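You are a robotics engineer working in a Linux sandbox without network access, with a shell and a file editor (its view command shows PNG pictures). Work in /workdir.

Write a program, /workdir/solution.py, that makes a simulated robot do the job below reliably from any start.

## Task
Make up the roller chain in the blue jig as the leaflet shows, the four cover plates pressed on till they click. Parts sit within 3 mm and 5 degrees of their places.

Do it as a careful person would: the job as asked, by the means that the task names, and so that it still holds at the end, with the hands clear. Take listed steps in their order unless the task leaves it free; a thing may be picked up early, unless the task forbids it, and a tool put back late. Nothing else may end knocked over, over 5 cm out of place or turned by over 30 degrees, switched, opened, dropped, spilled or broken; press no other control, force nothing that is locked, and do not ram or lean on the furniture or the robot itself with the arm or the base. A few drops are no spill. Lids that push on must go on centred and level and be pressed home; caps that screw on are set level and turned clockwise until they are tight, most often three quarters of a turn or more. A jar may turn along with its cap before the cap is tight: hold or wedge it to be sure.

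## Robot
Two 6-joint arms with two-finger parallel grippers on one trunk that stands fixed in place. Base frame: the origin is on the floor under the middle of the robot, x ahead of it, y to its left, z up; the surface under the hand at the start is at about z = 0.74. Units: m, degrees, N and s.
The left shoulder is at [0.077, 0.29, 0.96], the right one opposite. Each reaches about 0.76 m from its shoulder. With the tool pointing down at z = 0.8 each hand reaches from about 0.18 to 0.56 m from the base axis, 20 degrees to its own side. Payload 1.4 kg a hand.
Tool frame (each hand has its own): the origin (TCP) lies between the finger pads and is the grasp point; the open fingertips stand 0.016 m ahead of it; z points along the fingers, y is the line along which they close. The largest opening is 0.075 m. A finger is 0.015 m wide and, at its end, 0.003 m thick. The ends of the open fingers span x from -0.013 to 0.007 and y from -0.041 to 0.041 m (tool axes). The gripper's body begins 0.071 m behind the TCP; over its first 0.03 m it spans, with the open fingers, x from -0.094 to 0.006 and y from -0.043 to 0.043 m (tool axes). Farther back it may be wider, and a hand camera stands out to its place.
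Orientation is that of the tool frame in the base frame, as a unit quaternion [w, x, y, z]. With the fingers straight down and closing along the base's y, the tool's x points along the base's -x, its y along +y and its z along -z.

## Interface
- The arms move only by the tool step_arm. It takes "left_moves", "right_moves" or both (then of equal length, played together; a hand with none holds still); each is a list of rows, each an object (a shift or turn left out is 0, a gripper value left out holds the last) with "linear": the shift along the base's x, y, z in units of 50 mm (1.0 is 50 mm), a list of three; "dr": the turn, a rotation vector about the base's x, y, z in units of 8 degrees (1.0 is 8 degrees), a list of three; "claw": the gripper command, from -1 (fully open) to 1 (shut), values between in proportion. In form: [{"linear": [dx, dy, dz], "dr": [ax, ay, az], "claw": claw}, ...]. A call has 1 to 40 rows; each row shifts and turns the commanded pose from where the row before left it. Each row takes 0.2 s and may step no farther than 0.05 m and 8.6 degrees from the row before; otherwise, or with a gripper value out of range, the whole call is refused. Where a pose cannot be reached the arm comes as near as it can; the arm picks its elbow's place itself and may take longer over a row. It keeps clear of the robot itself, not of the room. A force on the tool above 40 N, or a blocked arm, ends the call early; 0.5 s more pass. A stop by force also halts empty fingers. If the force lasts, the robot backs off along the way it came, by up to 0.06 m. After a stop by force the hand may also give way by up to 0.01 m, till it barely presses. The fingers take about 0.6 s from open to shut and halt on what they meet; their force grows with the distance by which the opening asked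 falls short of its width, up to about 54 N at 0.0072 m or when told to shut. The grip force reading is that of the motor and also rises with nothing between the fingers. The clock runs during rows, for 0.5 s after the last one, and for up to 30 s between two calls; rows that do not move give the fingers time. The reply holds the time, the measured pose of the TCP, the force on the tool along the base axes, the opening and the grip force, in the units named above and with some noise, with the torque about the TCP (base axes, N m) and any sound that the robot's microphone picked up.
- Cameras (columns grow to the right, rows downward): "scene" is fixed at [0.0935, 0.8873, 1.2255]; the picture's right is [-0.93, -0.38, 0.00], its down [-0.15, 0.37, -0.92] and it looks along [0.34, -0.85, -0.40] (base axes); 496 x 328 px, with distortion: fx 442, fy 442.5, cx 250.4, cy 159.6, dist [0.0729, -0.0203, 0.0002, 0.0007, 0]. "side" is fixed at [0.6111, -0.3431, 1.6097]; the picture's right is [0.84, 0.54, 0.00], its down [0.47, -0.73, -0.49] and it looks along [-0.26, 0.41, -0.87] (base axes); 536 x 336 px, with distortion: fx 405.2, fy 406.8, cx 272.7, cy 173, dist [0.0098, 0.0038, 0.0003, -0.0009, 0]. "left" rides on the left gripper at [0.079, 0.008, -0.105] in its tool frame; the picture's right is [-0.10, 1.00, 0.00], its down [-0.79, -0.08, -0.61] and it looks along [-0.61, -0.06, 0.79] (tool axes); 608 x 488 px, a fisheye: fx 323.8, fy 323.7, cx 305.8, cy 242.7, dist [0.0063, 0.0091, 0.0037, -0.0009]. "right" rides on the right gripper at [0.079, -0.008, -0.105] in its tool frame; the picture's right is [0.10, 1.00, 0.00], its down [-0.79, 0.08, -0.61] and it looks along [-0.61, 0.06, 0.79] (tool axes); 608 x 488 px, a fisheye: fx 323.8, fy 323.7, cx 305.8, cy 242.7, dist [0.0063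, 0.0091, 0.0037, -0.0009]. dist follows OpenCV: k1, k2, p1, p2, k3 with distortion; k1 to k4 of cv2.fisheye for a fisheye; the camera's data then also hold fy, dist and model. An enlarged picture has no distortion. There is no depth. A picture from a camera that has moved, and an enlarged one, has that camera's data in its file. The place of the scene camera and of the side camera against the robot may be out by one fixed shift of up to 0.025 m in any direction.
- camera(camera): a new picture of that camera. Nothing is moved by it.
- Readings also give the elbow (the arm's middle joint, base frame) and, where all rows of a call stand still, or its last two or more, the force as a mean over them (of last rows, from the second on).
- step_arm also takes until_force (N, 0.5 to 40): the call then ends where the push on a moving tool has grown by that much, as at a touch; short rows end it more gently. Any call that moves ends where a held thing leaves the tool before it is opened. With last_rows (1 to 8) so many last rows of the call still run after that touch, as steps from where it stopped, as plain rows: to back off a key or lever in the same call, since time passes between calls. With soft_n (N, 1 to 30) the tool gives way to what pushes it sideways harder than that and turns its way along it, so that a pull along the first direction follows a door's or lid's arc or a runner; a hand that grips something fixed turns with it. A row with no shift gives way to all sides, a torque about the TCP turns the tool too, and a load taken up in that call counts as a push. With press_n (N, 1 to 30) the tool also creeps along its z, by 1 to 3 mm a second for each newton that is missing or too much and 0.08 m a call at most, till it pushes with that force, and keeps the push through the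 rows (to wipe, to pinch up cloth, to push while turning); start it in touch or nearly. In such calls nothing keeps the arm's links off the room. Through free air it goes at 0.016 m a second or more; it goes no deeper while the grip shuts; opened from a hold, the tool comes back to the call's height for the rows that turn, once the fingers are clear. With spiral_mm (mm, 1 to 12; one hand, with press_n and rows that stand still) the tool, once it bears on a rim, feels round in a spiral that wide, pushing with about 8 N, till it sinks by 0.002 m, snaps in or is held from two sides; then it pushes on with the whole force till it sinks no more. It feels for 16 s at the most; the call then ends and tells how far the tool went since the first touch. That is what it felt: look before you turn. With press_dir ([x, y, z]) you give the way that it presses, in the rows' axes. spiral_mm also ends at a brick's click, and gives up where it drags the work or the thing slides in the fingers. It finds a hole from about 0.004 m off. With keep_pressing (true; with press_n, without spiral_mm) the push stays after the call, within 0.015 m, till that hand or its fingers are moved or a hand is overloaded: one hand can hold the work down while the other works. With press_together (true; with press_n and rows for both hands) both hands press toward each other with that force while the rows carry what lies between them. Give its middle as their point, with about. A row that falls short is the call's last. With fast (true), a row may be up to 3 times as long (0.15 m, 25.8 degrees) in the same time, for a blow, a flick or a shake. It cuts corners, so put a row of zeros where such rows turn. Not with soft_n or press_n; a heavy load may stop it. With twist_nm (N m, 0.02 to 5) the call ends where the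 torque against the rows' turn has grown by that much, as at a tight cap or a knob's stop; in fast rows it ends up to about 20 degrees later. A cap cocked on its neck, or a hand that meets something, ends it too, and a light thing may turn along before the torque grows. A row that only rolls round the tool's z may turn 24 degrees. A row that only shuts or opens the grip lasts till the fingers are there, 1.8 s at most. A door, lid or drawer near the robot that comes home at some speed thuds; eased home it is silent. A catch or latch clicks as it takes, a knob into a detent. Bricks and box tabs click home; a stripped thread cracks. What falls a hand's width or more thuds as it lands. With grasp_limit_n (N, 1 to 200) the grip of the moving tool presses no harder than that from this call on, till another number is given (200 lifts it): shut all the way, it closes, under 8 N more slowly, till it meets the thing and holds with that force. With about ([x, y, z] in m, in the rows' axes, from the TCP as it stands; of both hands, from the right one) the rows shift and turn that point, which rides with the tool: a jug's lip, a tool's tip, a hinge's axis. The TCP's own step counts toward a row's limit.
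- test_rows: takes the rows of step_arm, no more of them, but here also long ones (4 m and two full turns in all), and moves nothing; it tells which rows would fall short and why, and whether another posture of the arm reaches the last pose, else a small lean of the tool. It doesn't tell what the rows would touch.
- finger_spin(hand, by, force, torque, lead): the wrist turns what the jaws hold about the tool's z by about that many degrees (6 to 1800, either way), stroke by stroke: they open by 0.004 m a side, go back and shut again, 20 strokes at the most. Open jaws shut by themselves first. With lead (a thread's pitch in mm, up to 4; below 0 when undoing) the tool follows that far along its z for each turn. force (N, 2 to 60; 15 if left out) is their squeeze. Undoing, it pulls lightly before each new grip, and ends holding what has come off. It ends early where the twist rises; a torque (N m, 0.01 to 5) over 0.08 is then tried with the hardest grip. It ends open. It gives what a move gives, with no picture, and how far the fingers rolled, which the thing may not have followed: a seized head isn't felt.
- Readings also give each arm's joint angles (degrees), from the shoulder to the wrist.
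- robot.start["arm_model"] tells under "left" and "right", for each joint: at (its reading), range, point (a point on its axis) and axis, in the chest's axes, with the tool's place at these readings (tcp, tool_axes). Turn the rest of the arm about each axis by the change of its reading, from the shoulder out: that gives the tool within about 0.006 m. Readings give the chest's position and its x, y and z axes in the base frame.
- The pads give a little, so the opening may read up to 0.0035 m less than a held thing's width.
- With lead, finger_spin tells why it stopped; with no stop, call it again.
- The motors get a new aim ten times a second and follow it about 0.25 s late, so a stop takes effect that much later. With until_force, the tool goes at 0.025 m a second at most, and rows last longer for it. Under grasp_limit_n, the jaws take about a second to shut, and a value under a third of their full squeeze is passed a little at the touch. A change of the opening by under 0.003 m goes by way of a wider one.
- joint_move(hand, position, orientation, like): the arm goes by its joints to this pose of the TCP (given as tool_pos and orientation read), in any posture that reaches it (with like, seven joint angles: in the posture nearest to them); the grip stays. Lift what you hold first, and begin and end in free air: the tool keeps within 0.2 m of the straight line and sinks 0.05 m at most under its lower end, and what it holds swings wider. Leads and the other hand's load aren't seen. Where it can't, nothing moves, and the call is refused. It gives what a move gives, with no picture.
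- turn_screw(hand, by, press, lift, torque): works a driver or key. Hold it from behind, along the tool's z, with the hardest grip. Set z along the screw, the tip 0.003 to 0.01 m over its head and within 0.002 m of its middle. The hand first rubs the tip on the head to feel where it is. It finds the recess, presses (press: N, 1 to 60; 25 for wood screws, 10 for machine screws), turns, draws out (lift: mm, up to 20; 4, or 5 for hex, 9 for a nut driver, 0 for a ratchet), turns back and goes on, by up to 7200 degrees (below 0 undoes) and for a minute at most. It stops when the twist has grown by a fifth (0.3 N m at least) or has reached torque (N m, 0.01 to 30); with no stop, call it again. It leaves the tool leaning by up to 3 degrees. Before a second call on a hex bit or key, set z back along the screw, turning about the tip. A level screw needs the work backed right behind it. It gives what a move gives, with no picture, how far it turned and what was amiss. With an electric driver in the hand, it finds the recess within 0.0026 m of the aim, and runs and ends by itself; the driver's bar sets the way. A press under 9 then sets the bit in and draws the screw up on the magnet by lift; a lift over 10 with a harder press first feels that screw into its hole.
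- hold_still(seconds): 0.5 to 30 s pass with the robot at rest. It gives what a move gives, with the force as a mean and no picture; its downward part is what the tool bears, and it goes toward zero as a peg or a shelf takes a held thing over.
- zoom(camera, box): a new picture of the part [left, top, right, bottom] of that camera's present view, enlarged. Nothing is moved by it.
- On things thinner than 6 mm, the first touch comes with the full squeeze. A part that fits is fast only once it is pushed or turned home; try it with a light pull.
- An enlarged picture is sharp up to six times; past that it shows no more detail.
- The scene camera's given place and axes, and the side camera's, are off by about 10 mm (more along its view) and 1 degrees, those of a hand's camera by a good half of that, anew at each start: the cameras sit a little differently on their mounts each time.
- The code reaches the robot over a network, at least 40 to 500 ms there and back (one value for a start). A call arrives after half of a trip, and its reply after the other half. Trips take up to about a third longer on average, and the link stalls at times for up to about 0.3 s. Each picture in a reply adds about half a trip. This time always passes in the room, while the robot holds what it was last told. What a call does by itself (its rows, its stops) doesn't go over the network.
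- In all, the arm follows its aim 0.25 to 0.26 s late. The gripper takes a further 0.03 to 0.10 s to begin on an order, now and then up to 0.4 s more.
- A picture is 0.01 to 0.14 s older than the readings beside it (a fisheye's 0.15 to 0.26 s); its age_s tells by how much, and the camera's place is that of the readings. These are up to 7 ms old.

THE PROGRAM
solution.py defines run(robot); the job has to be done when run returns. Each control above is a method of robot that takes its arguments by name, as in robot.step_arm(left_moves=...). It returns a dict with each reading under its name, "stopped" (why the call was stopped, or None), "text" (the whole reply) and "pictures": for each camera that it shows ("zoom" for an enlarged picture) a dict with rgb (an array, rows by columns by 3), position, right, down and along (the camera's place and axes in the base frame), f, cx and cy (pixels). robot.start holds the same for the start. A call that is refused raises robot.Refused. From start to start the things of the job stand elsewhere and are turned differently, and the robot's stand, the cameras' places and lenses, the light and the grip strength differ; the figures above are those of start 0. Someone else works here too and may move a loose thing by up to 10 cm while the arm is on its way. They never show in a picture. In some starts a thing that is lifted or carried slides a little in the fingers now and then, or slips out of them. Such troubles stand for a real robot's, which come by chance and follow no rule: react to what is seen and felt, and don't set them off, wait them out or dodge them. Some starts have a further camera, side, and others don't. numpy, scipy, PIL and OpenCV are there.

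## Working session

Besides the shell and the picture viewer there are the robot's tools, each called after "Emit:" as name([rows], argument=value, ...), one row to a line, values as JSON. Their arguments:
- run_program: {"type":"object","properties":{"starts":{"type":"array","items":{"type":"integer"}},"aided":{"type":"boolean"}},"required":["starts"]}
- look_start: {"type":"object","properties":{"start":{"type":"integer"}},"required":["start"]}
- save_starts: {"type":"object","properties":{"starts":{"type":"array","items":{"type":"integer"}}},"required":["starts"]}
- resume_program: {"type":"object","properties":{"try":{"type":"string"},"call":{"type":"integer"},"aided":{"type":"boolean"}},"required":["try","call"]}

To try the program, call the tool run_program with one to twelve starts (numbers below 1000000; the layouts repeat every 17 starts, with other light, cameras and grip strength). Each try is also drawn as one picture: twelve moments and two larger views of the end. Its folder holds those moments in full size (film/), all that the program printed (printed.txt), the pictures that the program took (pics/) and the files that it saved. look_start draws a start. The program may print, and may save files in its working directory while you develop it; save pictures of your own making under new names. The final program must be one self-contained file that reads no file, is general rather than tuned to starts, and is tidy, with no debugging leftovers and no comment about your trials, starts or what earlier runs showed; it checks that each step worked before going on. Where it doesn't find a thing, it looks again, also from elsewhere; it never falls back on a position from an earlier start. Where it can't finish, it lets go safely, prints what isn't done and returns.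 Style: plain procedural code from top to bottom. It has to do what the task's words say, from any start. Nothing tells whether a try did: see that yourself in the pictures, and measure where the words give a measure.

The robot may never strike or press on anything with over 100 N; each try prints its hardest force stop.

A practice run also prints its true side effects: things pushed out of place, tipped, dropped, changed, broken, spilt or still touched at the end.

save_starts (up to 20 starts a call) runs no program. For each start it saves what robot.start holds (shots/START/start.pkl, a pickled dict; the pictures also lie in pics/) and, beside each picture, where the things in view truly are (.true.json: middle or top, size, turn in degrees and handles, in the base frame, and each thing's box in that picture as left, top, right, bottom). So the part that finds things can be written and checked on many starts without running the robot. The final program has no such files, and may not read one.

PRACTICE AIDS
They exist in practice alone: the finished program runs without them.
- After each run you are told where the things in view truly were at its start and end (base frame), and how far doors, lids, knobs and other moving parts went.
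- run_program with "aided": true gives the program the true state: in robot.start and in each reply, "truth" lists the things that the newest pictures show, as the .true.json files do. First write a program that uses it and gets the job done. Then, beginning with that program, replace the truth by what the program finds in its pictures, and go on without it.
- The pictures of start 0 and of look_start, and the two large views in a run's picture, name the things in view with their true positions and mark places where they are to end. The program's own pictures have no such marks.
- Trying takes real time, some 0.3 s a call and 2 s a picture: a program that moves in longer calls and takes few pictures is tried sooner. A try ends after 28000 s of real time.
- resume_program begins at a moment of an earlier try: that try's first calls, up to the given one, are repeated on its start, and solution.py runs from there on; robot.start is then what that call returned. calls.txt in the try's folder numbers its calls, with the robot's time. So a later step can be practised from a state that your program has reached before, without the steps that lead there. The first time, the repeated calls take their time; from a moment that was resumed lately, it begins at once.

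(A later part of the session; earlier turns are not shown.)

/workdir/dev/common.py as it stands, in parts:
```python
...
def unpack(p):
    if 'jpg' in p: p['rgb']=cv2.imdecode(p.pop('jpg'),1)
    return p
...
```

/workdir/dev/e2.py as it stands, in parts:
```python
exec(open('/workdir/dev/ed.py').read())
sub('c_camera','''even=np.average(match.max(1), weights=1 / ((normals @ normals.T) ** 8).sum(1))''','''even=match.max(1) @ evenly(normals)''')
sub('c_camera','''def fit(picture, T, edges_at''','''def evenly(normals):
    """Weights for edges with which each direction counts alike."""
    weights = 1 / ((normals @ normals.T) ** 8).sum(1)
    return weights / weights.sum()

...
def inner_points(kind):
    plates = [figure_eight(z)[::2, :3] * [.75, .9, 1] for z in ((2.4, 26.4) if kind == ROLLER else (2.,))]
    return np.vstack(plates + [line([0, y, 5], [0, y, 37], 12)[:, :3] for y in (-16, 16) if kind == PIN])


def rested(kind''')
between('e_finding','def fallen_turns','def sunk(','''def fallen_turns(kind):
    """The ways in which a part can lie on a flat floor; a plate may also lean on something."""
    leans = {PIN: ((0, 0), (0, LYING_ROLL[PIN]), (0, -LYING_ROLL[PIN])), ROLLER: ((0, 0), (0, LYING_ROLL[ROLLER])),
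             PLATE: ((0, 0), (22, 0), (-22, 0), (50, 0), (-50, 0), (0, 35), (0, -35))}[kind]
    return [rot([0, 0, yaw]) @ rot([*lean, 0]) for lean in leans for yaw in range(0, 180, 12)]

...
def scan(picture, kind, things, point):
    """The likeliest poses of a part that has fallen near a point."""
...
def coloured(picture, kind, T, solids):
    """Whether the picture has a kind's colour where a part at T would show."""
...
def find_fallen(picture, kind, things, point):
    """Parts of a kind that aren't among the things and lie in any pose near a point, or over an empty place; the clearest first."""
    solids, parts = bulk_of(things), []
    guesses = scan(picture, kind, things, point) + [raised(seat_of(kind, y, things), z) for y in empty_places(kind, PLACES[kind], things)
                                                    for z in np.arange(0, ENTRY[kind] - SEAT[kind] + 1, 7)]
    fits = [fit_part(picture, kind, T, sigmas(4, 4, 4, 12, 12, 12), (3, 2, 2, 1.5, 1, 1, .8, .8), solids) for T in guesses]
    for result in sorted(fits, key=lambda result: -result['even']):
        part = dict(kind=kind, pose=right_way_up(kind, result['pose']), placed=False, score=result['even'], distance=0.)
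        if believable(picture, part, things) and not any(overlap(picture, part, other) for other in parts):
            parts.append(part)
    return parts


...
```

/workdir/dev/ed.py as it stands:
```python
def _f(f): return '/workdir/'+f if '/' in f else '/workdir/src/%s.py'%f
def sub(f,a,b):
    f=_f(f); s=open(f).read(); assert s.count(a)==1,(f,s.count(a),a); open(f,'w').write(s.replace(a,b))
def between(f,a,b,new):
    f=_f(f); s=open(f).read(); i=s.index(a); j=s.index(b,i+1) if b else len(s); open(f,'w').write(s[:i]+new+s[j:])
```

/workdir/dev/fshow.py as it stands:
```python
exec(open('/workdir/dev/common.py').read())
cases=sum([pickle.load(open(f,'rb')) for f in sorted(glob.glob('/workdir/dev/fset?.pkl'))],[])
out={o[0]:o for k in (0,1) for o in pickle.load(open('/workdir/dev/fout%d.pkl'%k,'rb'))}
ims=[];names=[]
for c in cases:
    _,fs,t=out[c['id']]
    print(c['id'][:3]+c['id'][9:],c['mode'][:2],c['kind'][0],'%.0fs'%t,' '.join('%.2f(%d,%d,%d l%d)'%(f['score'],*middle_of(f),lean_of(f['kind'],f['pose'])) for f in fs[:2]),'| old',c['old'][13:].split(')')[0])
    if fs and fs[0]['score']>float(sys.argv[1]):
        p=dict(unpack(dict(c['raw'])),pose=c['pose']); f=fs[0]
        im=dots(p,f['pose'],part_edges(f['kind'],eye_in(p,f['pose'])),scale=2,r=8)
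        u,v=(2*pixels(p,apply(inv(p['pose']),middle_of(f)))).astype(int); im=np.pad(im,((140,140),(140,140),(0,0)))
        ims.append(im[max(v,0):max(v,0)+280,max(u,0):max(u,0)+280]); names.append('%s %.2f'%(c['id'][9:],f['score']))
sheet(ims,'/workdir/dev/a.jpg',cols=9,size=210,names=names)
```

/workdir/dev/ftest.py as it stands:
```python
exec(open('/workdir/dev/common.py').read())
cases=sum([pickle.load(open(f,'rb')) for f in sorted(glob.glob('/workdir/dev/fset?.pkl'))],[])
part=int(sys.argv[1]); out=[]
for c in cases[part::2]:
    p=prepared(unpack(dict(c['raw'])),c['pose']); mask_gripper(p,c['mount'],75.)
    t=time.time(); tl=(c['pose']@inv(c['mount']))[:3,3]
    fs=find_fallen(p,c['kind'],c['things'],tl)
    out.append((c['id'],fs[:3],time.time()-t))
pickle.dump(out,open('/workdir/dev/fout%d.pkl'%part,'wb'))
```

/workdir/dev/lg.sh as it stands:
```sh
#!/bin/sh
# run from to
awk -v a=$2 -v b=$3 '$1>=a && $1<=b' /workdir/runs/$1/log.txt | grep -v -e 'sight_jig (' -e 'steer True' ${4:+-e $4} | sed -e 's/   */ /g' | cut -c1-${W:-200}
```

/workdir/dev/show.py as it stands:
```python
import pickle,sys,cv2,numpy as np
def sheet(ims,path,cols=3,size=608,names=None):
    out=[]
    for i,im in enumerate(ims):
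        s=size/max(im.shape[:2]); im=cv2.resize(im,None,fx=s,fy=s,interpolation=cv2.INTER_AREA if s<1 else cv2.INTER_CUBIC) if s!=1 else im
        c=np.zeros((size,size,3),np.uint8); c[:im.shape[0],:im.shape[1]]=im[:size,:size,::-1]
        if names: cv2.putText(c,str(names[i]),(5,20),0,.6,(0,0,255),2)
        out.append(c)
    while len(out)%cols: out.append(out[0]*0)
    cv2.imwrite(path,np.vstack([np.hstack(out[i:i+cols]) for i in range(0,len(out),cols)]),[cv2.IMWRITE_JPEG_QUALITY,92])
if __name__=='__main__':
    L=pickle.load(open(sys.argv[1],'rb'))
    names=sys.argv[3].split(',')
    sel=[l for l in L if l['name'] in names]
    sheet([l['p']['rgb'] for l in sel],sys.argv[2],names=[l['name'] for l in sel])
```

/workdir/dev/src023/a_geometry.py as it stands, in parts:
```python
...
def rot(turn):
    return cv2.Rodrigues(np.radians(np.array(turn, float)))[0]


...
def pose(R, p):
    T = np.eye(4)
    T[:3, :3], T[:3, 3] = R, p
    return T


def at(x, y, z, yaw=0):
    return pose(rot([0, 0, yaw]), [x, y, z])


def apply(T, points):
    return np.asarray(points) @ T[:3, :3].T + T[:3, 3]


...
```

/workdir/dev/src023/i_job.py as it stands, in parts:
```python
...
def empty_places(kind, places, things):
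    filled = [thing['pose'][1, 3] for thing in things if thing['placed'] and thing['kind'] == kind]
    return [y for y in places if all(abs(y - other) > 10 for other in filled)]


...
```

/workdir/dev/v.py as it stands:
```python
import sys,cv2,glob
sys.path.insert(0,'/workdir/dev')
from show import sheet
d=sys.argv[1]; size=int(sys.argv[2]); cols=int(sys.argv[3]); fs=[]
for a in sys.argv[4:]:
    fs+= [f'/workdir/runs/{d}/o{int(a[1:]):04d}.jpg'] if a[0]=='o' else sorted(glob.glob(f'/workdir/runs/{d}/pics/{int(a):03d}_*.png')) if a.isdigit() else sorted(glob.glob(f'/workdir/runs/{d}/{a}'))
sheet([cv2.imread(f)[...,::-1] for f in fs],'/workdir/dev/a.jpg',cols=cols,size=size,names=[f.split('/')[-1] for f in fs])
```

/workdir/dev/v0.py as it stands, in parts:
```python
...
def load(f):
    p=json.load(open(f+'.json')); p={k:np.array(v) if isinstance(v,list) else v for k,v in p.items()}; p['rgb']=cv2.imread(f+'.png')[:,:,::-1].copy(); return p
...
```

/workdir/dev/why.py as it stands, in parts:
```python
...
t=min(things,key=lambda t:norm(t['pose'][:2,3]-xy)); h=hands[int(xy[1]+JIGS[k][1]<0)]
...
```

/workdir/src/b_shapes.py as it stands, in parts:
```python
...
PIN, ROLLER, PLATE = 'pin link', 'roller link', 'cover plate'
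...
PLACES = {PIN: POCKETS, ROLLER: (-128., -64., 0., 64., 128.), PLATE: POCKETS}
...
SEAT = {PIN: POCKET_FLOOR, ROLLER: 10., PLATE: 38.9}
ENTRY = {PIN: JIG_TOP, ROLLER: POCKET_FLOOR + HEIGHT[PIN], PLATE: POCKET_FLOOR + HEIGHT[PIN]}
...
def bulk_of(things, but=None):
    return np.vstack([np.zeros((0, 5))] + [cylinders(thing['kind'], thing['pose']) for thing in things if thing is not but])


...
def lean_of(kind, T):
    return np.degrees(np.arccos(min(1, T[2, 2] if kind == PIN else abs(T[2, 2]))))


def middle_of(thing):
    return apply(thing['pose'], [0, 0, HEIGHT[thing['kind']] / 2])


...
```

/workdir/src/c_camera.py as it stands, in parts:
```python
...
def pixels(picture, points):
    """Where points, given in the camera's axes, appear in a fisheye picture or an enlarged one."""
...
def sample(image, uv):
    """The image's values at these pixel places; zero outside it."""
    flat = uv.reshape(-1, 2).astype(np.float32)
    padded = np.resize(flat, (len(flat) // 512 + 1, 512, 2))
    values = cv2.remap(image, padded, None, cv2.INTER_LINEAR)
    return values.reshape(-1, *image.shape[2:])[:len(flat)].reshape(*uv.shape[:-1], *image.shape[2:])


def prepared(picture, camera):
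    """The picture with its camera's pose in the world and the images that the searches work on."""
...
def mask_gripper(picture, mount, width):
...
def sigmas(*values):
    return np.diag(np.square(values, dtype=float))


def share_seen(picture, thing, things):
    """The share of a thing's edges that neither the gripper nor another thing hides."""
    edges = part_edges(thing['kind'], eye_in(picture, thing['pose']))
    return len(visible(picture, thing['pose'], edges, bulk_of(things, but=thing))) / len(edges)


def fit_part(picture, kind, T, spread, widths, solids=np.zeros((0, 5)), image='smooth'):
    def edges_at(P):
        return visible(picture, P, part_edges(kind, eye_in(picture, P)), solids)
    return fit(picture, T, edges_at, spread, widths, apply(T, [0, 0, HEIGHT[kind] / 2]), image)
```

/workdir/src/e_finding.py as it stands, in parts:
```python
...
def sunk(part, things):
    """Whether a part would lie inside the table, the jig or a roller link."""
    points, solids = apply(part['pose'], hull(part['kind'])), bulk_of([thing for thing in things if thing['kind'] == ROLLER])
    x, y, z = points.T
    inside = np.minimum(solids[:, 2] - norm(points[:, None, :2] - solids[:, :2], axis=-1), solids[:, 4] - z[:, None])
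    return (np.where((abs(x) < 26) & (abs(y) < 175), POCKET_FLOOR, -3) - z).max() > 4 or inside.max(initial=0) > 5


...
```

View /workdir/dev/a.jpg

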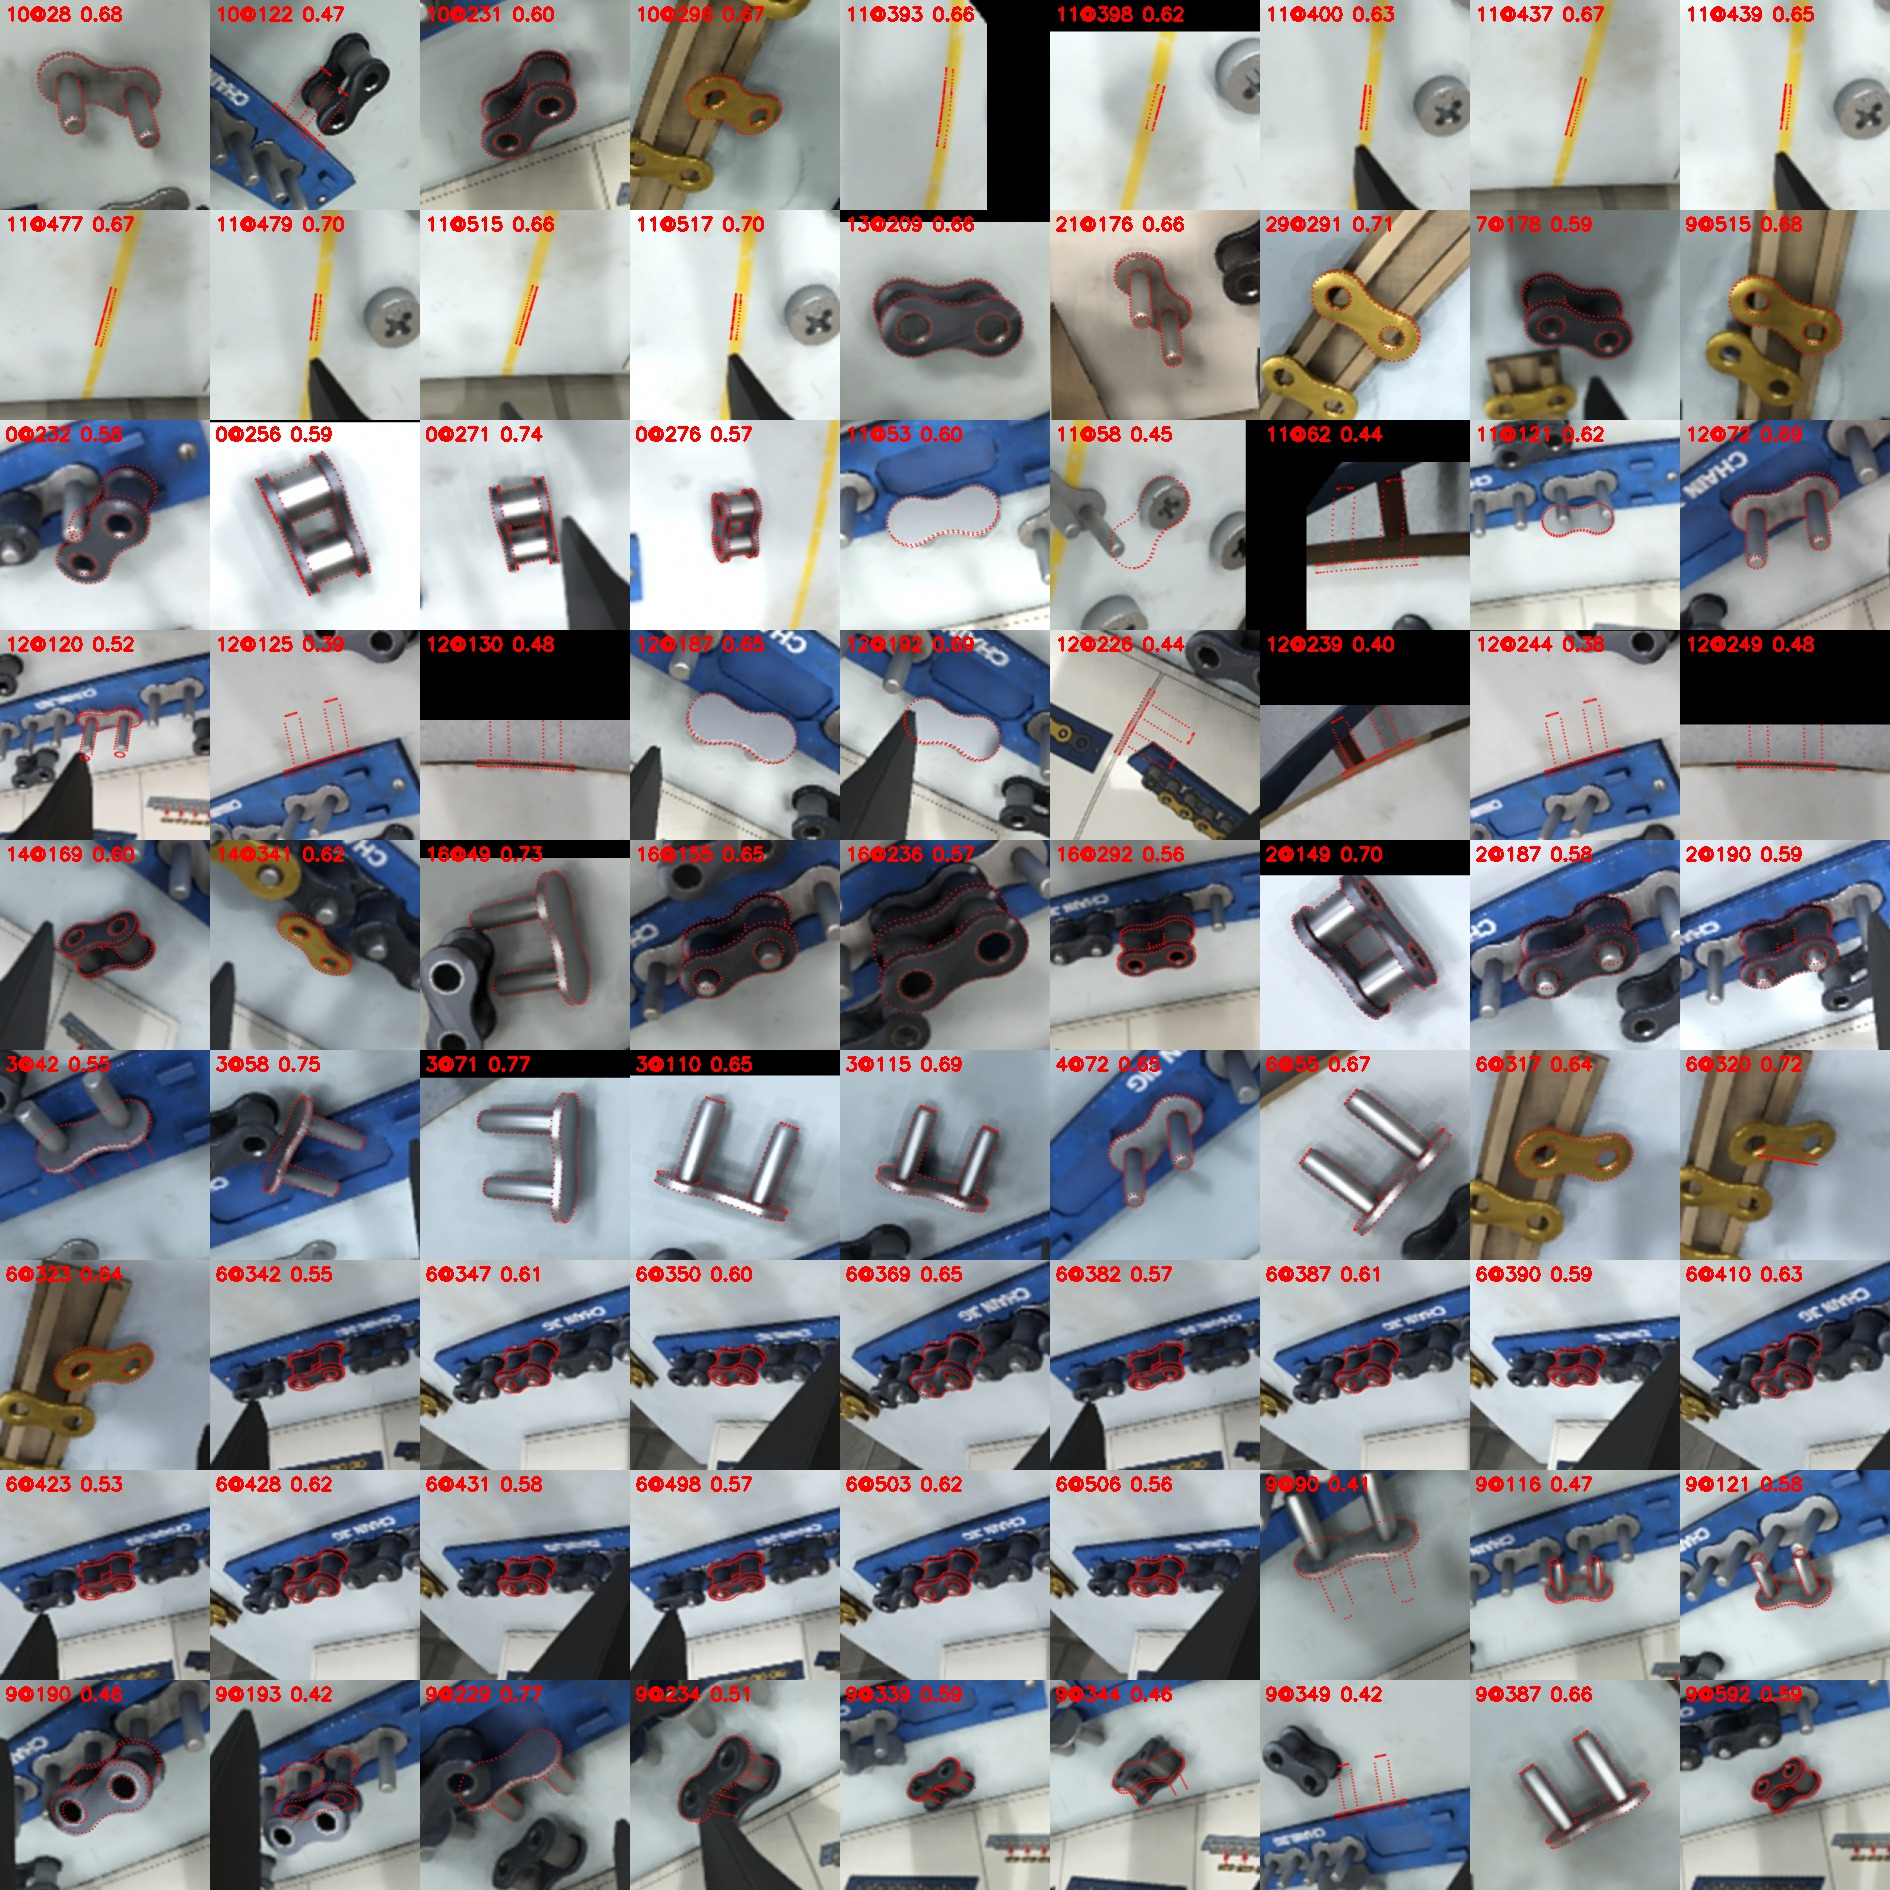

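```bash
cd /workdir && cat > dev/e3.py <<'E'
exec(open('/workdir/dev/ed.py').read())
sub('c_camera','''    """Weights for edges with which each direction counts alike."""''','''    """Weights for edges with which each direction counts alike; edges that all run one way count little."""''')
sub('c_camera','weights / weights.sum()','weights / max(weights.sum(), 2.6)')
between('e_finding','''    """The ways in which a part can lie''','''    return [rot([0, 0, yaw])''','''    """The ways in which a part can lie on a floor or lean on something."""
    leans = {PIN: [(0, roll) for roll in (0, 80, 102, 122, -80, -102, -122)],
             ROLLER: [(0, roll) for roll in (0, 25, 65, 90, -25, -65)],
             PLATE: [(pitch, 0) for pitch in (0, 22, 50, -22, -50)] + [(0, 35), (0, -35)]}[kind]
''')
between('e_finding','''    guesses = scan(''','''    fits = [fit_part(picture, kind, T, sigmas(4, 4, 4''','''    guesses = scan(picture, kind, things, point)
    for y, z, roll in product(empty_places(kind, PLACES[kind], things), np.arange(SEAT[kind], ENTRY[kind] + 1, 7), (-20, 0, 20)):
        guesses.append(at(0, y, z) @ pose(rot([0, roll, 0]), [0, 0, 0]))
''')
E
python3 dev/e3.py; export OMP_NUM_THREADS=1; (timeout 575 python3 dev/ftest.py 0 & timeout 575 python3 dev/ftest.py 1; wait); python3 dev/fshow.py .45 | cut -d'|' -f1 | grep -v '^0236@[345][^12]' | paste - - | column -t -s$'\t'
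```

```text
bash: column: command not found
```

```bash
cd /workdir && ls -la dev/fout*; python3 dev/fshow.py .45 | cut -d'|' -f1 | grep -v '^0236@[345][^12]' | sed -e 's/) .* / ) ../' -e 's/^0//' | cut -c1-50 | paste - - -
```

```text
-rw-r--r-- 1 agent agent 25123 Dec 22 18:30 dev/fout0.pkl
-rw-r--r-- 1 agent agent 26562 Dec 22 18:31 dev/fout1.pkl
1910@28 se p 13s 0.68(-100,226,23 l0 ) ..	1910@122 se p 16s 0.40(-18,32,23 l74 ) ..	1910@231 se r 18s 0.60(89,18,13 l0) 
1910@236 se r 13s 0.37(-27,3,26 l61) 	1910@296 se c 2s 0.67(-82,-261,12 l27) 	1911@393 se c 3s 0.25(23,314,23 l47 ) ..
1911@396 su c 0s  	1911@398 su c 3s 0.38(157,333,22 l65 ) ..	1911@400 su c 2s 0.45(-52,336,22 l71 ) ..
1911@435 su c 0s  	1911@437 su c 3s 0.36(187,331,23 l65 ) ..	1911@439 su c 3s 0.34(-53,336,22 l71 ) ..
1911@475 su c 0s  	1911@477 su c 3s 0.32(-14,331,22 l66 ) ..	1911@479 su c 3s 0.39(-52,335,22 l71 ) ..
1911@513 su c 0s  	1911@515 su c 2s 0.46(19,332,21 l65 ) ..	1911@517 su c 3s 0.38(-51,335,22 l71 ) ..
1913@209 se r 17s 0.66(-108,120,14 l1 ) ..	1921@176 se p 13s 0.66(139,253,19 l1 ) ..	1929@291 se c 2s 0.71(-98,-224,12 l5) 
197@178 se r 17s 0.59(-154,-242,13 l0 ) ..	199@515 se c 3s 0.68(-86,-255,12 l4 ) ..	230@232 se r 12s 0.59(13,122,29 l13 ) ..
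230@256 se r 10s 0.57(-97,198,15 l89) 	230@271 se r 14s 0.68(-32,255,14 l88 ) ..	230@276 su r 10s 0.57(-30,254,12 l89 ) ..
2311@53 se p 12s 0.64(36,87,13 l122 ) ..	2311@58 se p 11s 0.57(-86,388,11 l119 ) ..	2311@62 se p 13s 0.47(-2,398,12 l117 ) ..
2311@121 su p 11s 0.74(36,90,13 l124 ) ..	2312@72 se p 14s 0.69(12,29,29 l0 ) ..	2312@120 su p 11s 0.52(-14,41,59 l6 ) ..
2312@125 su p 9s 0.33(10,30,26 l40 ) ..	2312@130 su p 10s 0.42(-200,356,12 l84 ) ..	2312@187 se p 15s 0.66(40,32,12 l125 ) ..
2312@192 se p 14s 0.74(38,38,14 l123 ) ..	2312@216 se p 12s 0.36(-52,5,13 l127 ) ..	2312@221 se p 15s 0.37(-237,185,14 l125 ) ..
2312@226 se p 16s 0.42(-15,122,23 l70 ) ..	2312@239 su p 12s 0.34(-238,63,10 l106 ) ..	2312@244 su p 10s 0.33(-55,154,15 l118 ) ..
2312@249 su p 10s 0.42(6,407,12 l112 ) ..	2314@169 se r 23s 0.60(88,99,13 l89 ) ..	2314@341 se c 2s 0.62(52,46,1 l15 ) ..
2316@49 se p 18s 0.73(-100,28,9 l102 ) ..	2316@155 se r 21s 0.65(-2,62,25 l0 ) ..	2316@236 se r 22s 0.49(50,5,13 l0 ) ..
2316@292 su r 16s 0.61(13,60,50 l47 ) ..	232@146 se r 21s 0.38(-4,-66,21 l19 ) ..	232@149 se r 20s 0.69(-141,117,13 l89 ) ..
232@187 se r 22s 0.57(0,64,25 l2 ) ..	232@190 se r 16s 0.59(-1,63,25 l0 ) ..	232@230 se r 22s 0.35(-29,78,28 l65 ) ..
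233@42 se p 17s 0.70(-23,95,25 l68 ) ..	233@58 se p 12s 0.76(-22,88,19 l89 ) ..	233@71 se p 15s 0.77(-181,131,11 l103 ) ..
233@110 se p 17s 0.64(-93,124,10 l102 ) ..	233@115 se p 13s 0.69(-93,122,10 l103 ) ..	234@72 se p 16s 0.65(5,-42,28 l1 ) ..
236@317 se c 2s 0.64(-142,-252,13 l27 ) ..	236@320 se c 2s 0.59(-142,-252,13 l26 ) ..	236@323 se c 2s 0.64(-141,-252,12 l26 ) ..
236@410 se r 13s 0.63(0,-65,23 l4 ) ..	236@423 su r 14s 0.50(-3,-60,29 l6 ) ..	236@428 su r 13s 0.62(-1,-63,26 l1 ) ..
239@90 se p 15s 0.56(31,65,13 l84 ) ..	239@116 su p 12s 0.64(49,56,12 l123 ) ..	239@121 su p 14s 0.59(34,62,10 l84 ) ..
239@185 se r 20s 0.62(-6,63,53 l32 ) ..	239@190 se r 18s 0.61(-5,65,52 l32 ) ..	239@193 se r 16s 0.61(-5,64,53 l33 ) ..
239@229 se p 12s 0.60(35,32,12 l119 ) ..	239@234 se p 15s 0.56(91,73,14 l125 ) ..	239@339 su p 11s 0.72(35,27,12 l122 ) ..
239@344 su p 14s 0.68(35,34,15 l119 ) ..	239@349 su p 11s 0.42(25,115,55 l122 ) ..	239@387 se p 14s 0.66(-152,-94,12 l103 ) ..
239@592 su r 12s 0.59(89,68,12 l88) 		
```

View /workdir/dev/a.jpg

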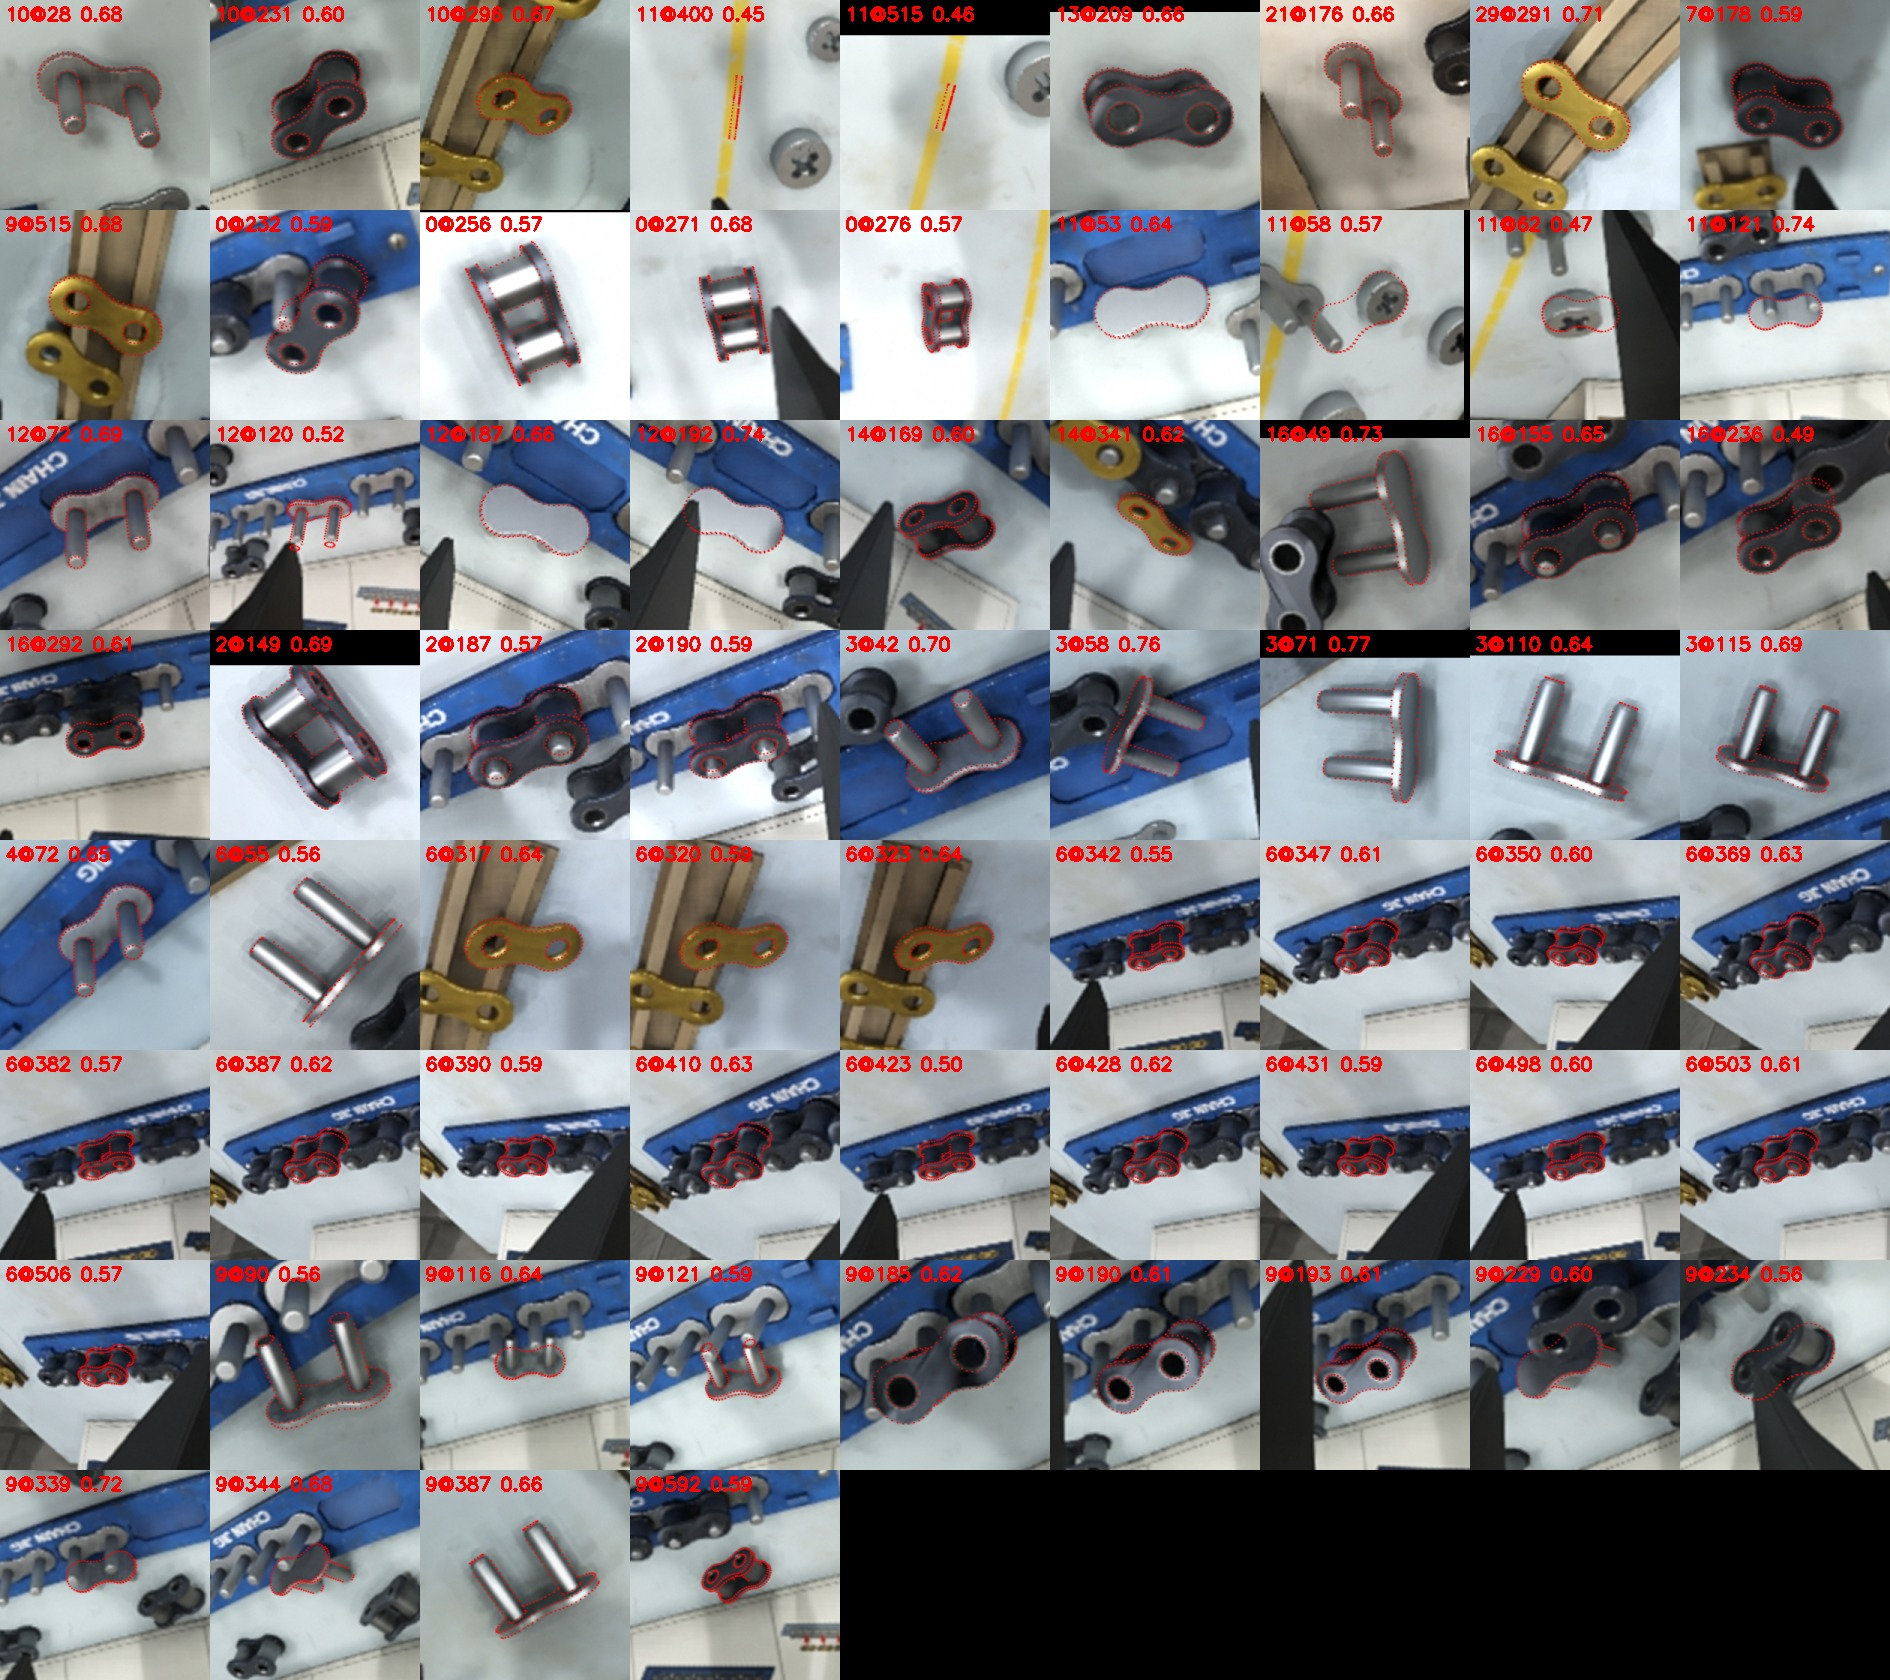

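```bash
cd /workdir && cat > dev/t1.py <<'E'
exec(open('/workdir/dev/common.py').read())
cases=sum([pickle.load(open(f,'rb')) for f in sorted(glob.glob('/workdir/dev/fset?.pkl'))],[])
c=[c for c in cases if c['id']=='019_start11@393'][0]
p=prepared(unpack(dict(c['raw'])),c['pose']); mask_gripper(p,c['mount'],75.)
things=c['things']; print([(t['kind'][0],t['pose'][:3,3].round().tolist()) for t in things if t['kind']==PLATE])
_b=believable
def believable(p,part,things):
    if part['score']>.5: print(part['score'],middle_of(part),lean_of(PLATE,part['pose']),share_seen(p,part,things),coloured(p,PLATE,part['pose'],bulk_of(things)),sunk(part,things))
    return _b(p,part,things)
find_fallen(p,c['kind'],things,(c['pose']@inv(c['mount']))[:3,3])
E
python3 dev/t1.py | head
```

```text
[('c', [1.0, -96.0, 40.0]), ('c', [0.0, -32.0, 40.0]), ('c', [0.0, 32.0, 40.0])]
0.8335386971206337 [-4.21 94.76 42.21] 29.453084632121342 0.984 False False
0.8203688837063254 [-4.60 94.87 42.67] 27.063887401683186 0.9920634920634921 False False
0.8201126291099768 [-4.78 94.94 42.91] 26.821632298219342 0.9920634920634921 False False
0.8154091091545937 [-5.61 95.25 44.12] 30.464551000313566 1.0 False False
0.8149110195034693 [-5.61 95.24 44.11] 30.28794439860516 1.0 False False
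0.8123525590541018 [-4.92 94.99 43.10] 26.735901026963724 1.0 False False
0.7665532696668742 [  6.86  87.70  26.87] 38.629779732955704 0.3937007874015748 False True
0.7621294129498406 [-7.57 95.97 46.59] 23.887011911956627 1.0 False False
0.7557529082813488 [-7.78 96.05 46.86] 23.81117685208541 1.0 False False
```

```bash
cd /workdir && cat >> dev/t1.py <<'E'
believable=lambda *a:True
f=find_fallen(p,c['kind'],things,(c['pose']@inv(c['mount']))[:3,3])[0]
uv=pixels(p,apply(inv(p['pose'])@f['pose'],inner_points(PLATE))); print(sample(p['smooth'],uv)[::3].round(),p['white'],sample(p['brass'],uv).mean())
E
python3 dev/t1.py | tail -10
```

```text
[[ 241.00  242.00  182.00]
 [ 238.00  220.00  121.00]
 [ 148.00  121.00   49.00]
 [ 181.00  151.00   66.00]
 [ 232.00  216.00  120.00]
 [ 241.00  240.00  156.00]
 [ 241.00  242.00  160.00]
 [ 241.00  230.00  137.00]
 [ 242.00  242.00  192.00]
 [ 242.00  243.00  211.00]] [ 213.74  219.95  216.21] 82.95291
```

```bash
cd /workdir && W=150 dev/lg.sh 023_start1 305 347 | grep -v -e 'check_seated $' -e 'update_map'; echo; W=150 dev/lg.sh 023_start1 440 500 | grep -v -e 'check_seated $' -e 'update_map' | head -32
```

```text
 305 471.6 <steer False miss [ 1.1 -0.4 2.1 -0.0 -0.2 0.1]
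 306 473.9 <move touch miss [ 0.1 -0.1 -0.5 0.2 0.2 -0.1] F [5.0, -0.3, -0.9]
 307 473.9 <sight_held in jig (-0.7 128.9 41.0|-0.1 0.1 -0.1) hold (2.4 0.1 34.9|-10.1) 0.82 0.48
 311 479.0 <check_seated True (0.0 128.3 9.2|-0.1 0.6 -0.3) 0.37 0.82
 311 479.0 <put_in True
 312 483.6 take right roller link (-120.9 -189.9 -0.4|-0.1 0.2 -22.4) tilt 20 width 58
 317 492.3 <refit True (-123.7 -187.8 2.8|-0.3 0.8 -22.4) 0.77 0.77
 320 495.3 <refit True (-124.7 -188.0 3.0|-0.4 0.8 -22.3) 0.77 0.77
 321 497.1 <take True width 56.4
 321 497.1 put_in -128
 323 501.2 <sight_held in jig (-0.5 -130.7 57.9|-0.4 0.2 0.0) hold (9.4 0.3 35.2|-19.7) 0.81 0.33
 326 504.6 <sight_held in jig (-0.2 -128.0 50.2|-0.2 0.2 -0.5) hold (9.4 0.3 35.1|-19.7) 0.80 0.45
 328 509.2 <move touch miss [ 0.8 0.2 2.0 -0.1 -0.2 0.1] F [-0.8, -0.2, -1.2]
 329 509.2 <sight_held in jig (-2.4 -128.3 38.0|-0.2 0.7 -0.2) hold (9.4 0.3 35.2|-19.8) 0.78 0.50
 330 512.5 <move touch miss [ 0.8 -0.0 0.5 -0.0 0.1 -0.2] F [-2.9, -2.7, -1.3]
 331 512.5 <sight_held in jig (-1.5 -128.0 39.5|-0.5 0.3 0.0) hold (9.4 0.3 35.1|-19.8) 0.79 0.50
 336 519.0 <check_seated False (-2.6 -127.1 11.9|-0.4 0.4 -0.4) 0.50 0.16
 336 519.0 press right [2.0]
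 342 529.4 <move touch miss [-0.7 -0.4 -2.5 -0.1 0.2 0.0] F [-1.1, -0.7, 0.5]
 343 531.0 <move touch miss [-3.6 -1.8 -6.9 -0.6 1.1 0.0] F [0.2, 0.7, 1.8]
 345 535.1 <press False
 346 535.1 <check_seated False (-3.4 -127.1 12.3|-0.5 1.3 0.2) 0.55 0.14
 346 535.1 <put_in False
 346 535.1 inspect 

 441 712.0 <sight_held in jig (0.2 -31.6 61.5|0.5 -0.3 -0.9) hold (3.3 0.5 16.3|-30.3) 0.78 0.21
 444 716.9 <steer False miss [ 0.6 0.5 2.6 0.0 -0.2 -0.1]
 445 716.9 <sight_held in jig (-0.5 -32.2 45.5|-0.0 0.0 0.0) hold (3.3 0.5 16.4|-30.0) 0.79 0.55
 449 724.1 <move touch miss [-1.9 -1.0 -1.6 -0.2 0.8 0.2] F [-0.3, 0.2, 0.9]
 450 724.1 <sight_held in jig (1.0 -31.6 40.9|-0.2 -0.5 -0.4) hold (3.3 0.5 16.4|-30.1) 0.84 0.56
 453 727.9 <check_seated True (0.4 -31.6 39.5|-0.5 -0.1 -0.5) 0.58 0.83
 453 727.9 <put_in True
 453 727.9 take right cover plate (-77.0 -265.8 14.4|-0.0 -0.0 1.1) tilt 45 width 58
 457 737.3 <refit True (-78.6 -264.4 14.7|-0.3 -0.1 0.2) 0.74 0.74
 462 742.7 <refit True (-78.4 -265.4 14.8|-0.5 -0.1 0.1) 0.75 0.75
 463 744.6 <take True width 56.3
 463 744.6 put_in 32
 465 749.8 <sight_held in jig (1.7 30.0 62.9|0.7 -0.1 -0.2) hold (5.2 0.4 14.7|-45.1) 0.81 0.22
 469 754.6 <sight_held in jig (1.5 33.0 47.7|-0.2 0.0 -0.0) hold (5.2 0.6 14.8|-45.1) 0.80 0.53
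 474 763.2 <move touch miss [-3.4 -0.8 -4.6 -0.4 0.7 -0.0] F [0.1, -0.6, 0.4]
 475 763.2 <sight_held in jig (1.5 33.7 44.0|0.1 -0.5 0.4) hold (5.1 0.6 14.9|-45.0) 0.81 0.55
 476 767.2 <move touch miss [-1.7 -1.6 -5.1 -0.4 0.9 -0.3] F [-1.8, -2.4, 0.3]
 477 767.2 <sight_held in jig (1.0 32.9 44.3|0.1 -0.7 0.5) hold (5.0 0.7 14.9|-45.0) 0.81 0.32
 478 771.4 <move touch miss [-1.8 -3.3 -5.2 -0.8 0.8 -0.2] F [-3.7, -4.0, 0.4]
 479 771.4 <sight_held in jig (-0.3 35.0 44.4|0.5 -0.5 0.6) hold (5.3 0.6 14.6|-45.1) 0.81 0.55
 482 775.1 <sight_held in jig (0.5 34.7 50.0|0.2 -0.1 0.2) hold (5.1 0.7 14.8|-45.1) 0.81 0.52
 484 779.9 <move touch miss [-3.5 -1.3 -5.6 -0.7 1.2 0.3] F [3.6, 6.6, -0.1]
 485 779.9 <sight_held in jig (2.2 33.1 44.5|0.4 -0.8 -0.0) hold (5.0 0.6 15.0|-45.0) 0.80 0.55
 486 784.2 <move touch miss [-2.8 -1.7 -4.0 -0.2 1.0 0.2] F [-2.8, -2.7, 0.3]
 487 784.2 <sight_held in jig (3.1 31.7 42.5|-0.1 -0.8 -0.1) hold (4.8 0.5 15.3|-44.9) 0.80 0.32
 488 788.1 <move touch miss [-3.9 -1.5 -0.7 -0.3 0.6 0.0] F [2.0, 2.7, -1.4]
 489 788.1 <sight_held in jig (3.7 31.8 38.9|-0.0 -0.7 0.3) hold (4.7 0.5 15.4|-44.7) 0.80 0.53
 492 792.9 <steer False miss [-1.1 0.7 -1.4 0.0 -0.0 0.1]
 493 792.9 <sight_held in jig (1.0 31.3 49.6|-0.0 0.4 0.2) hold (4.8 0.6 15.3|-44.9) 0.80 0.52
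 496 799.1 <move touch miss [-3.4 -1.8 -2.9 -0.5 1.0 0.2] F [4.7, 5.5, -0.1]
 497 799.1 <sight_held in jig (0.5 34.8 42.9|0.2 -0.5 -0.1) hold (5.4 0.7 14.3|-45.1) 0.79 0.46
 500 803.4 <check_seated True (1.1 32.1 38.9|-0.2 0.1 0.2) 0.27 0.84
```

```bash
cd /workdir && python3 dev/v.py 023_start1 500 3 o326 o329 o331 o336 o469 o475 o485 o489 o497
```

```text
(no output)
```

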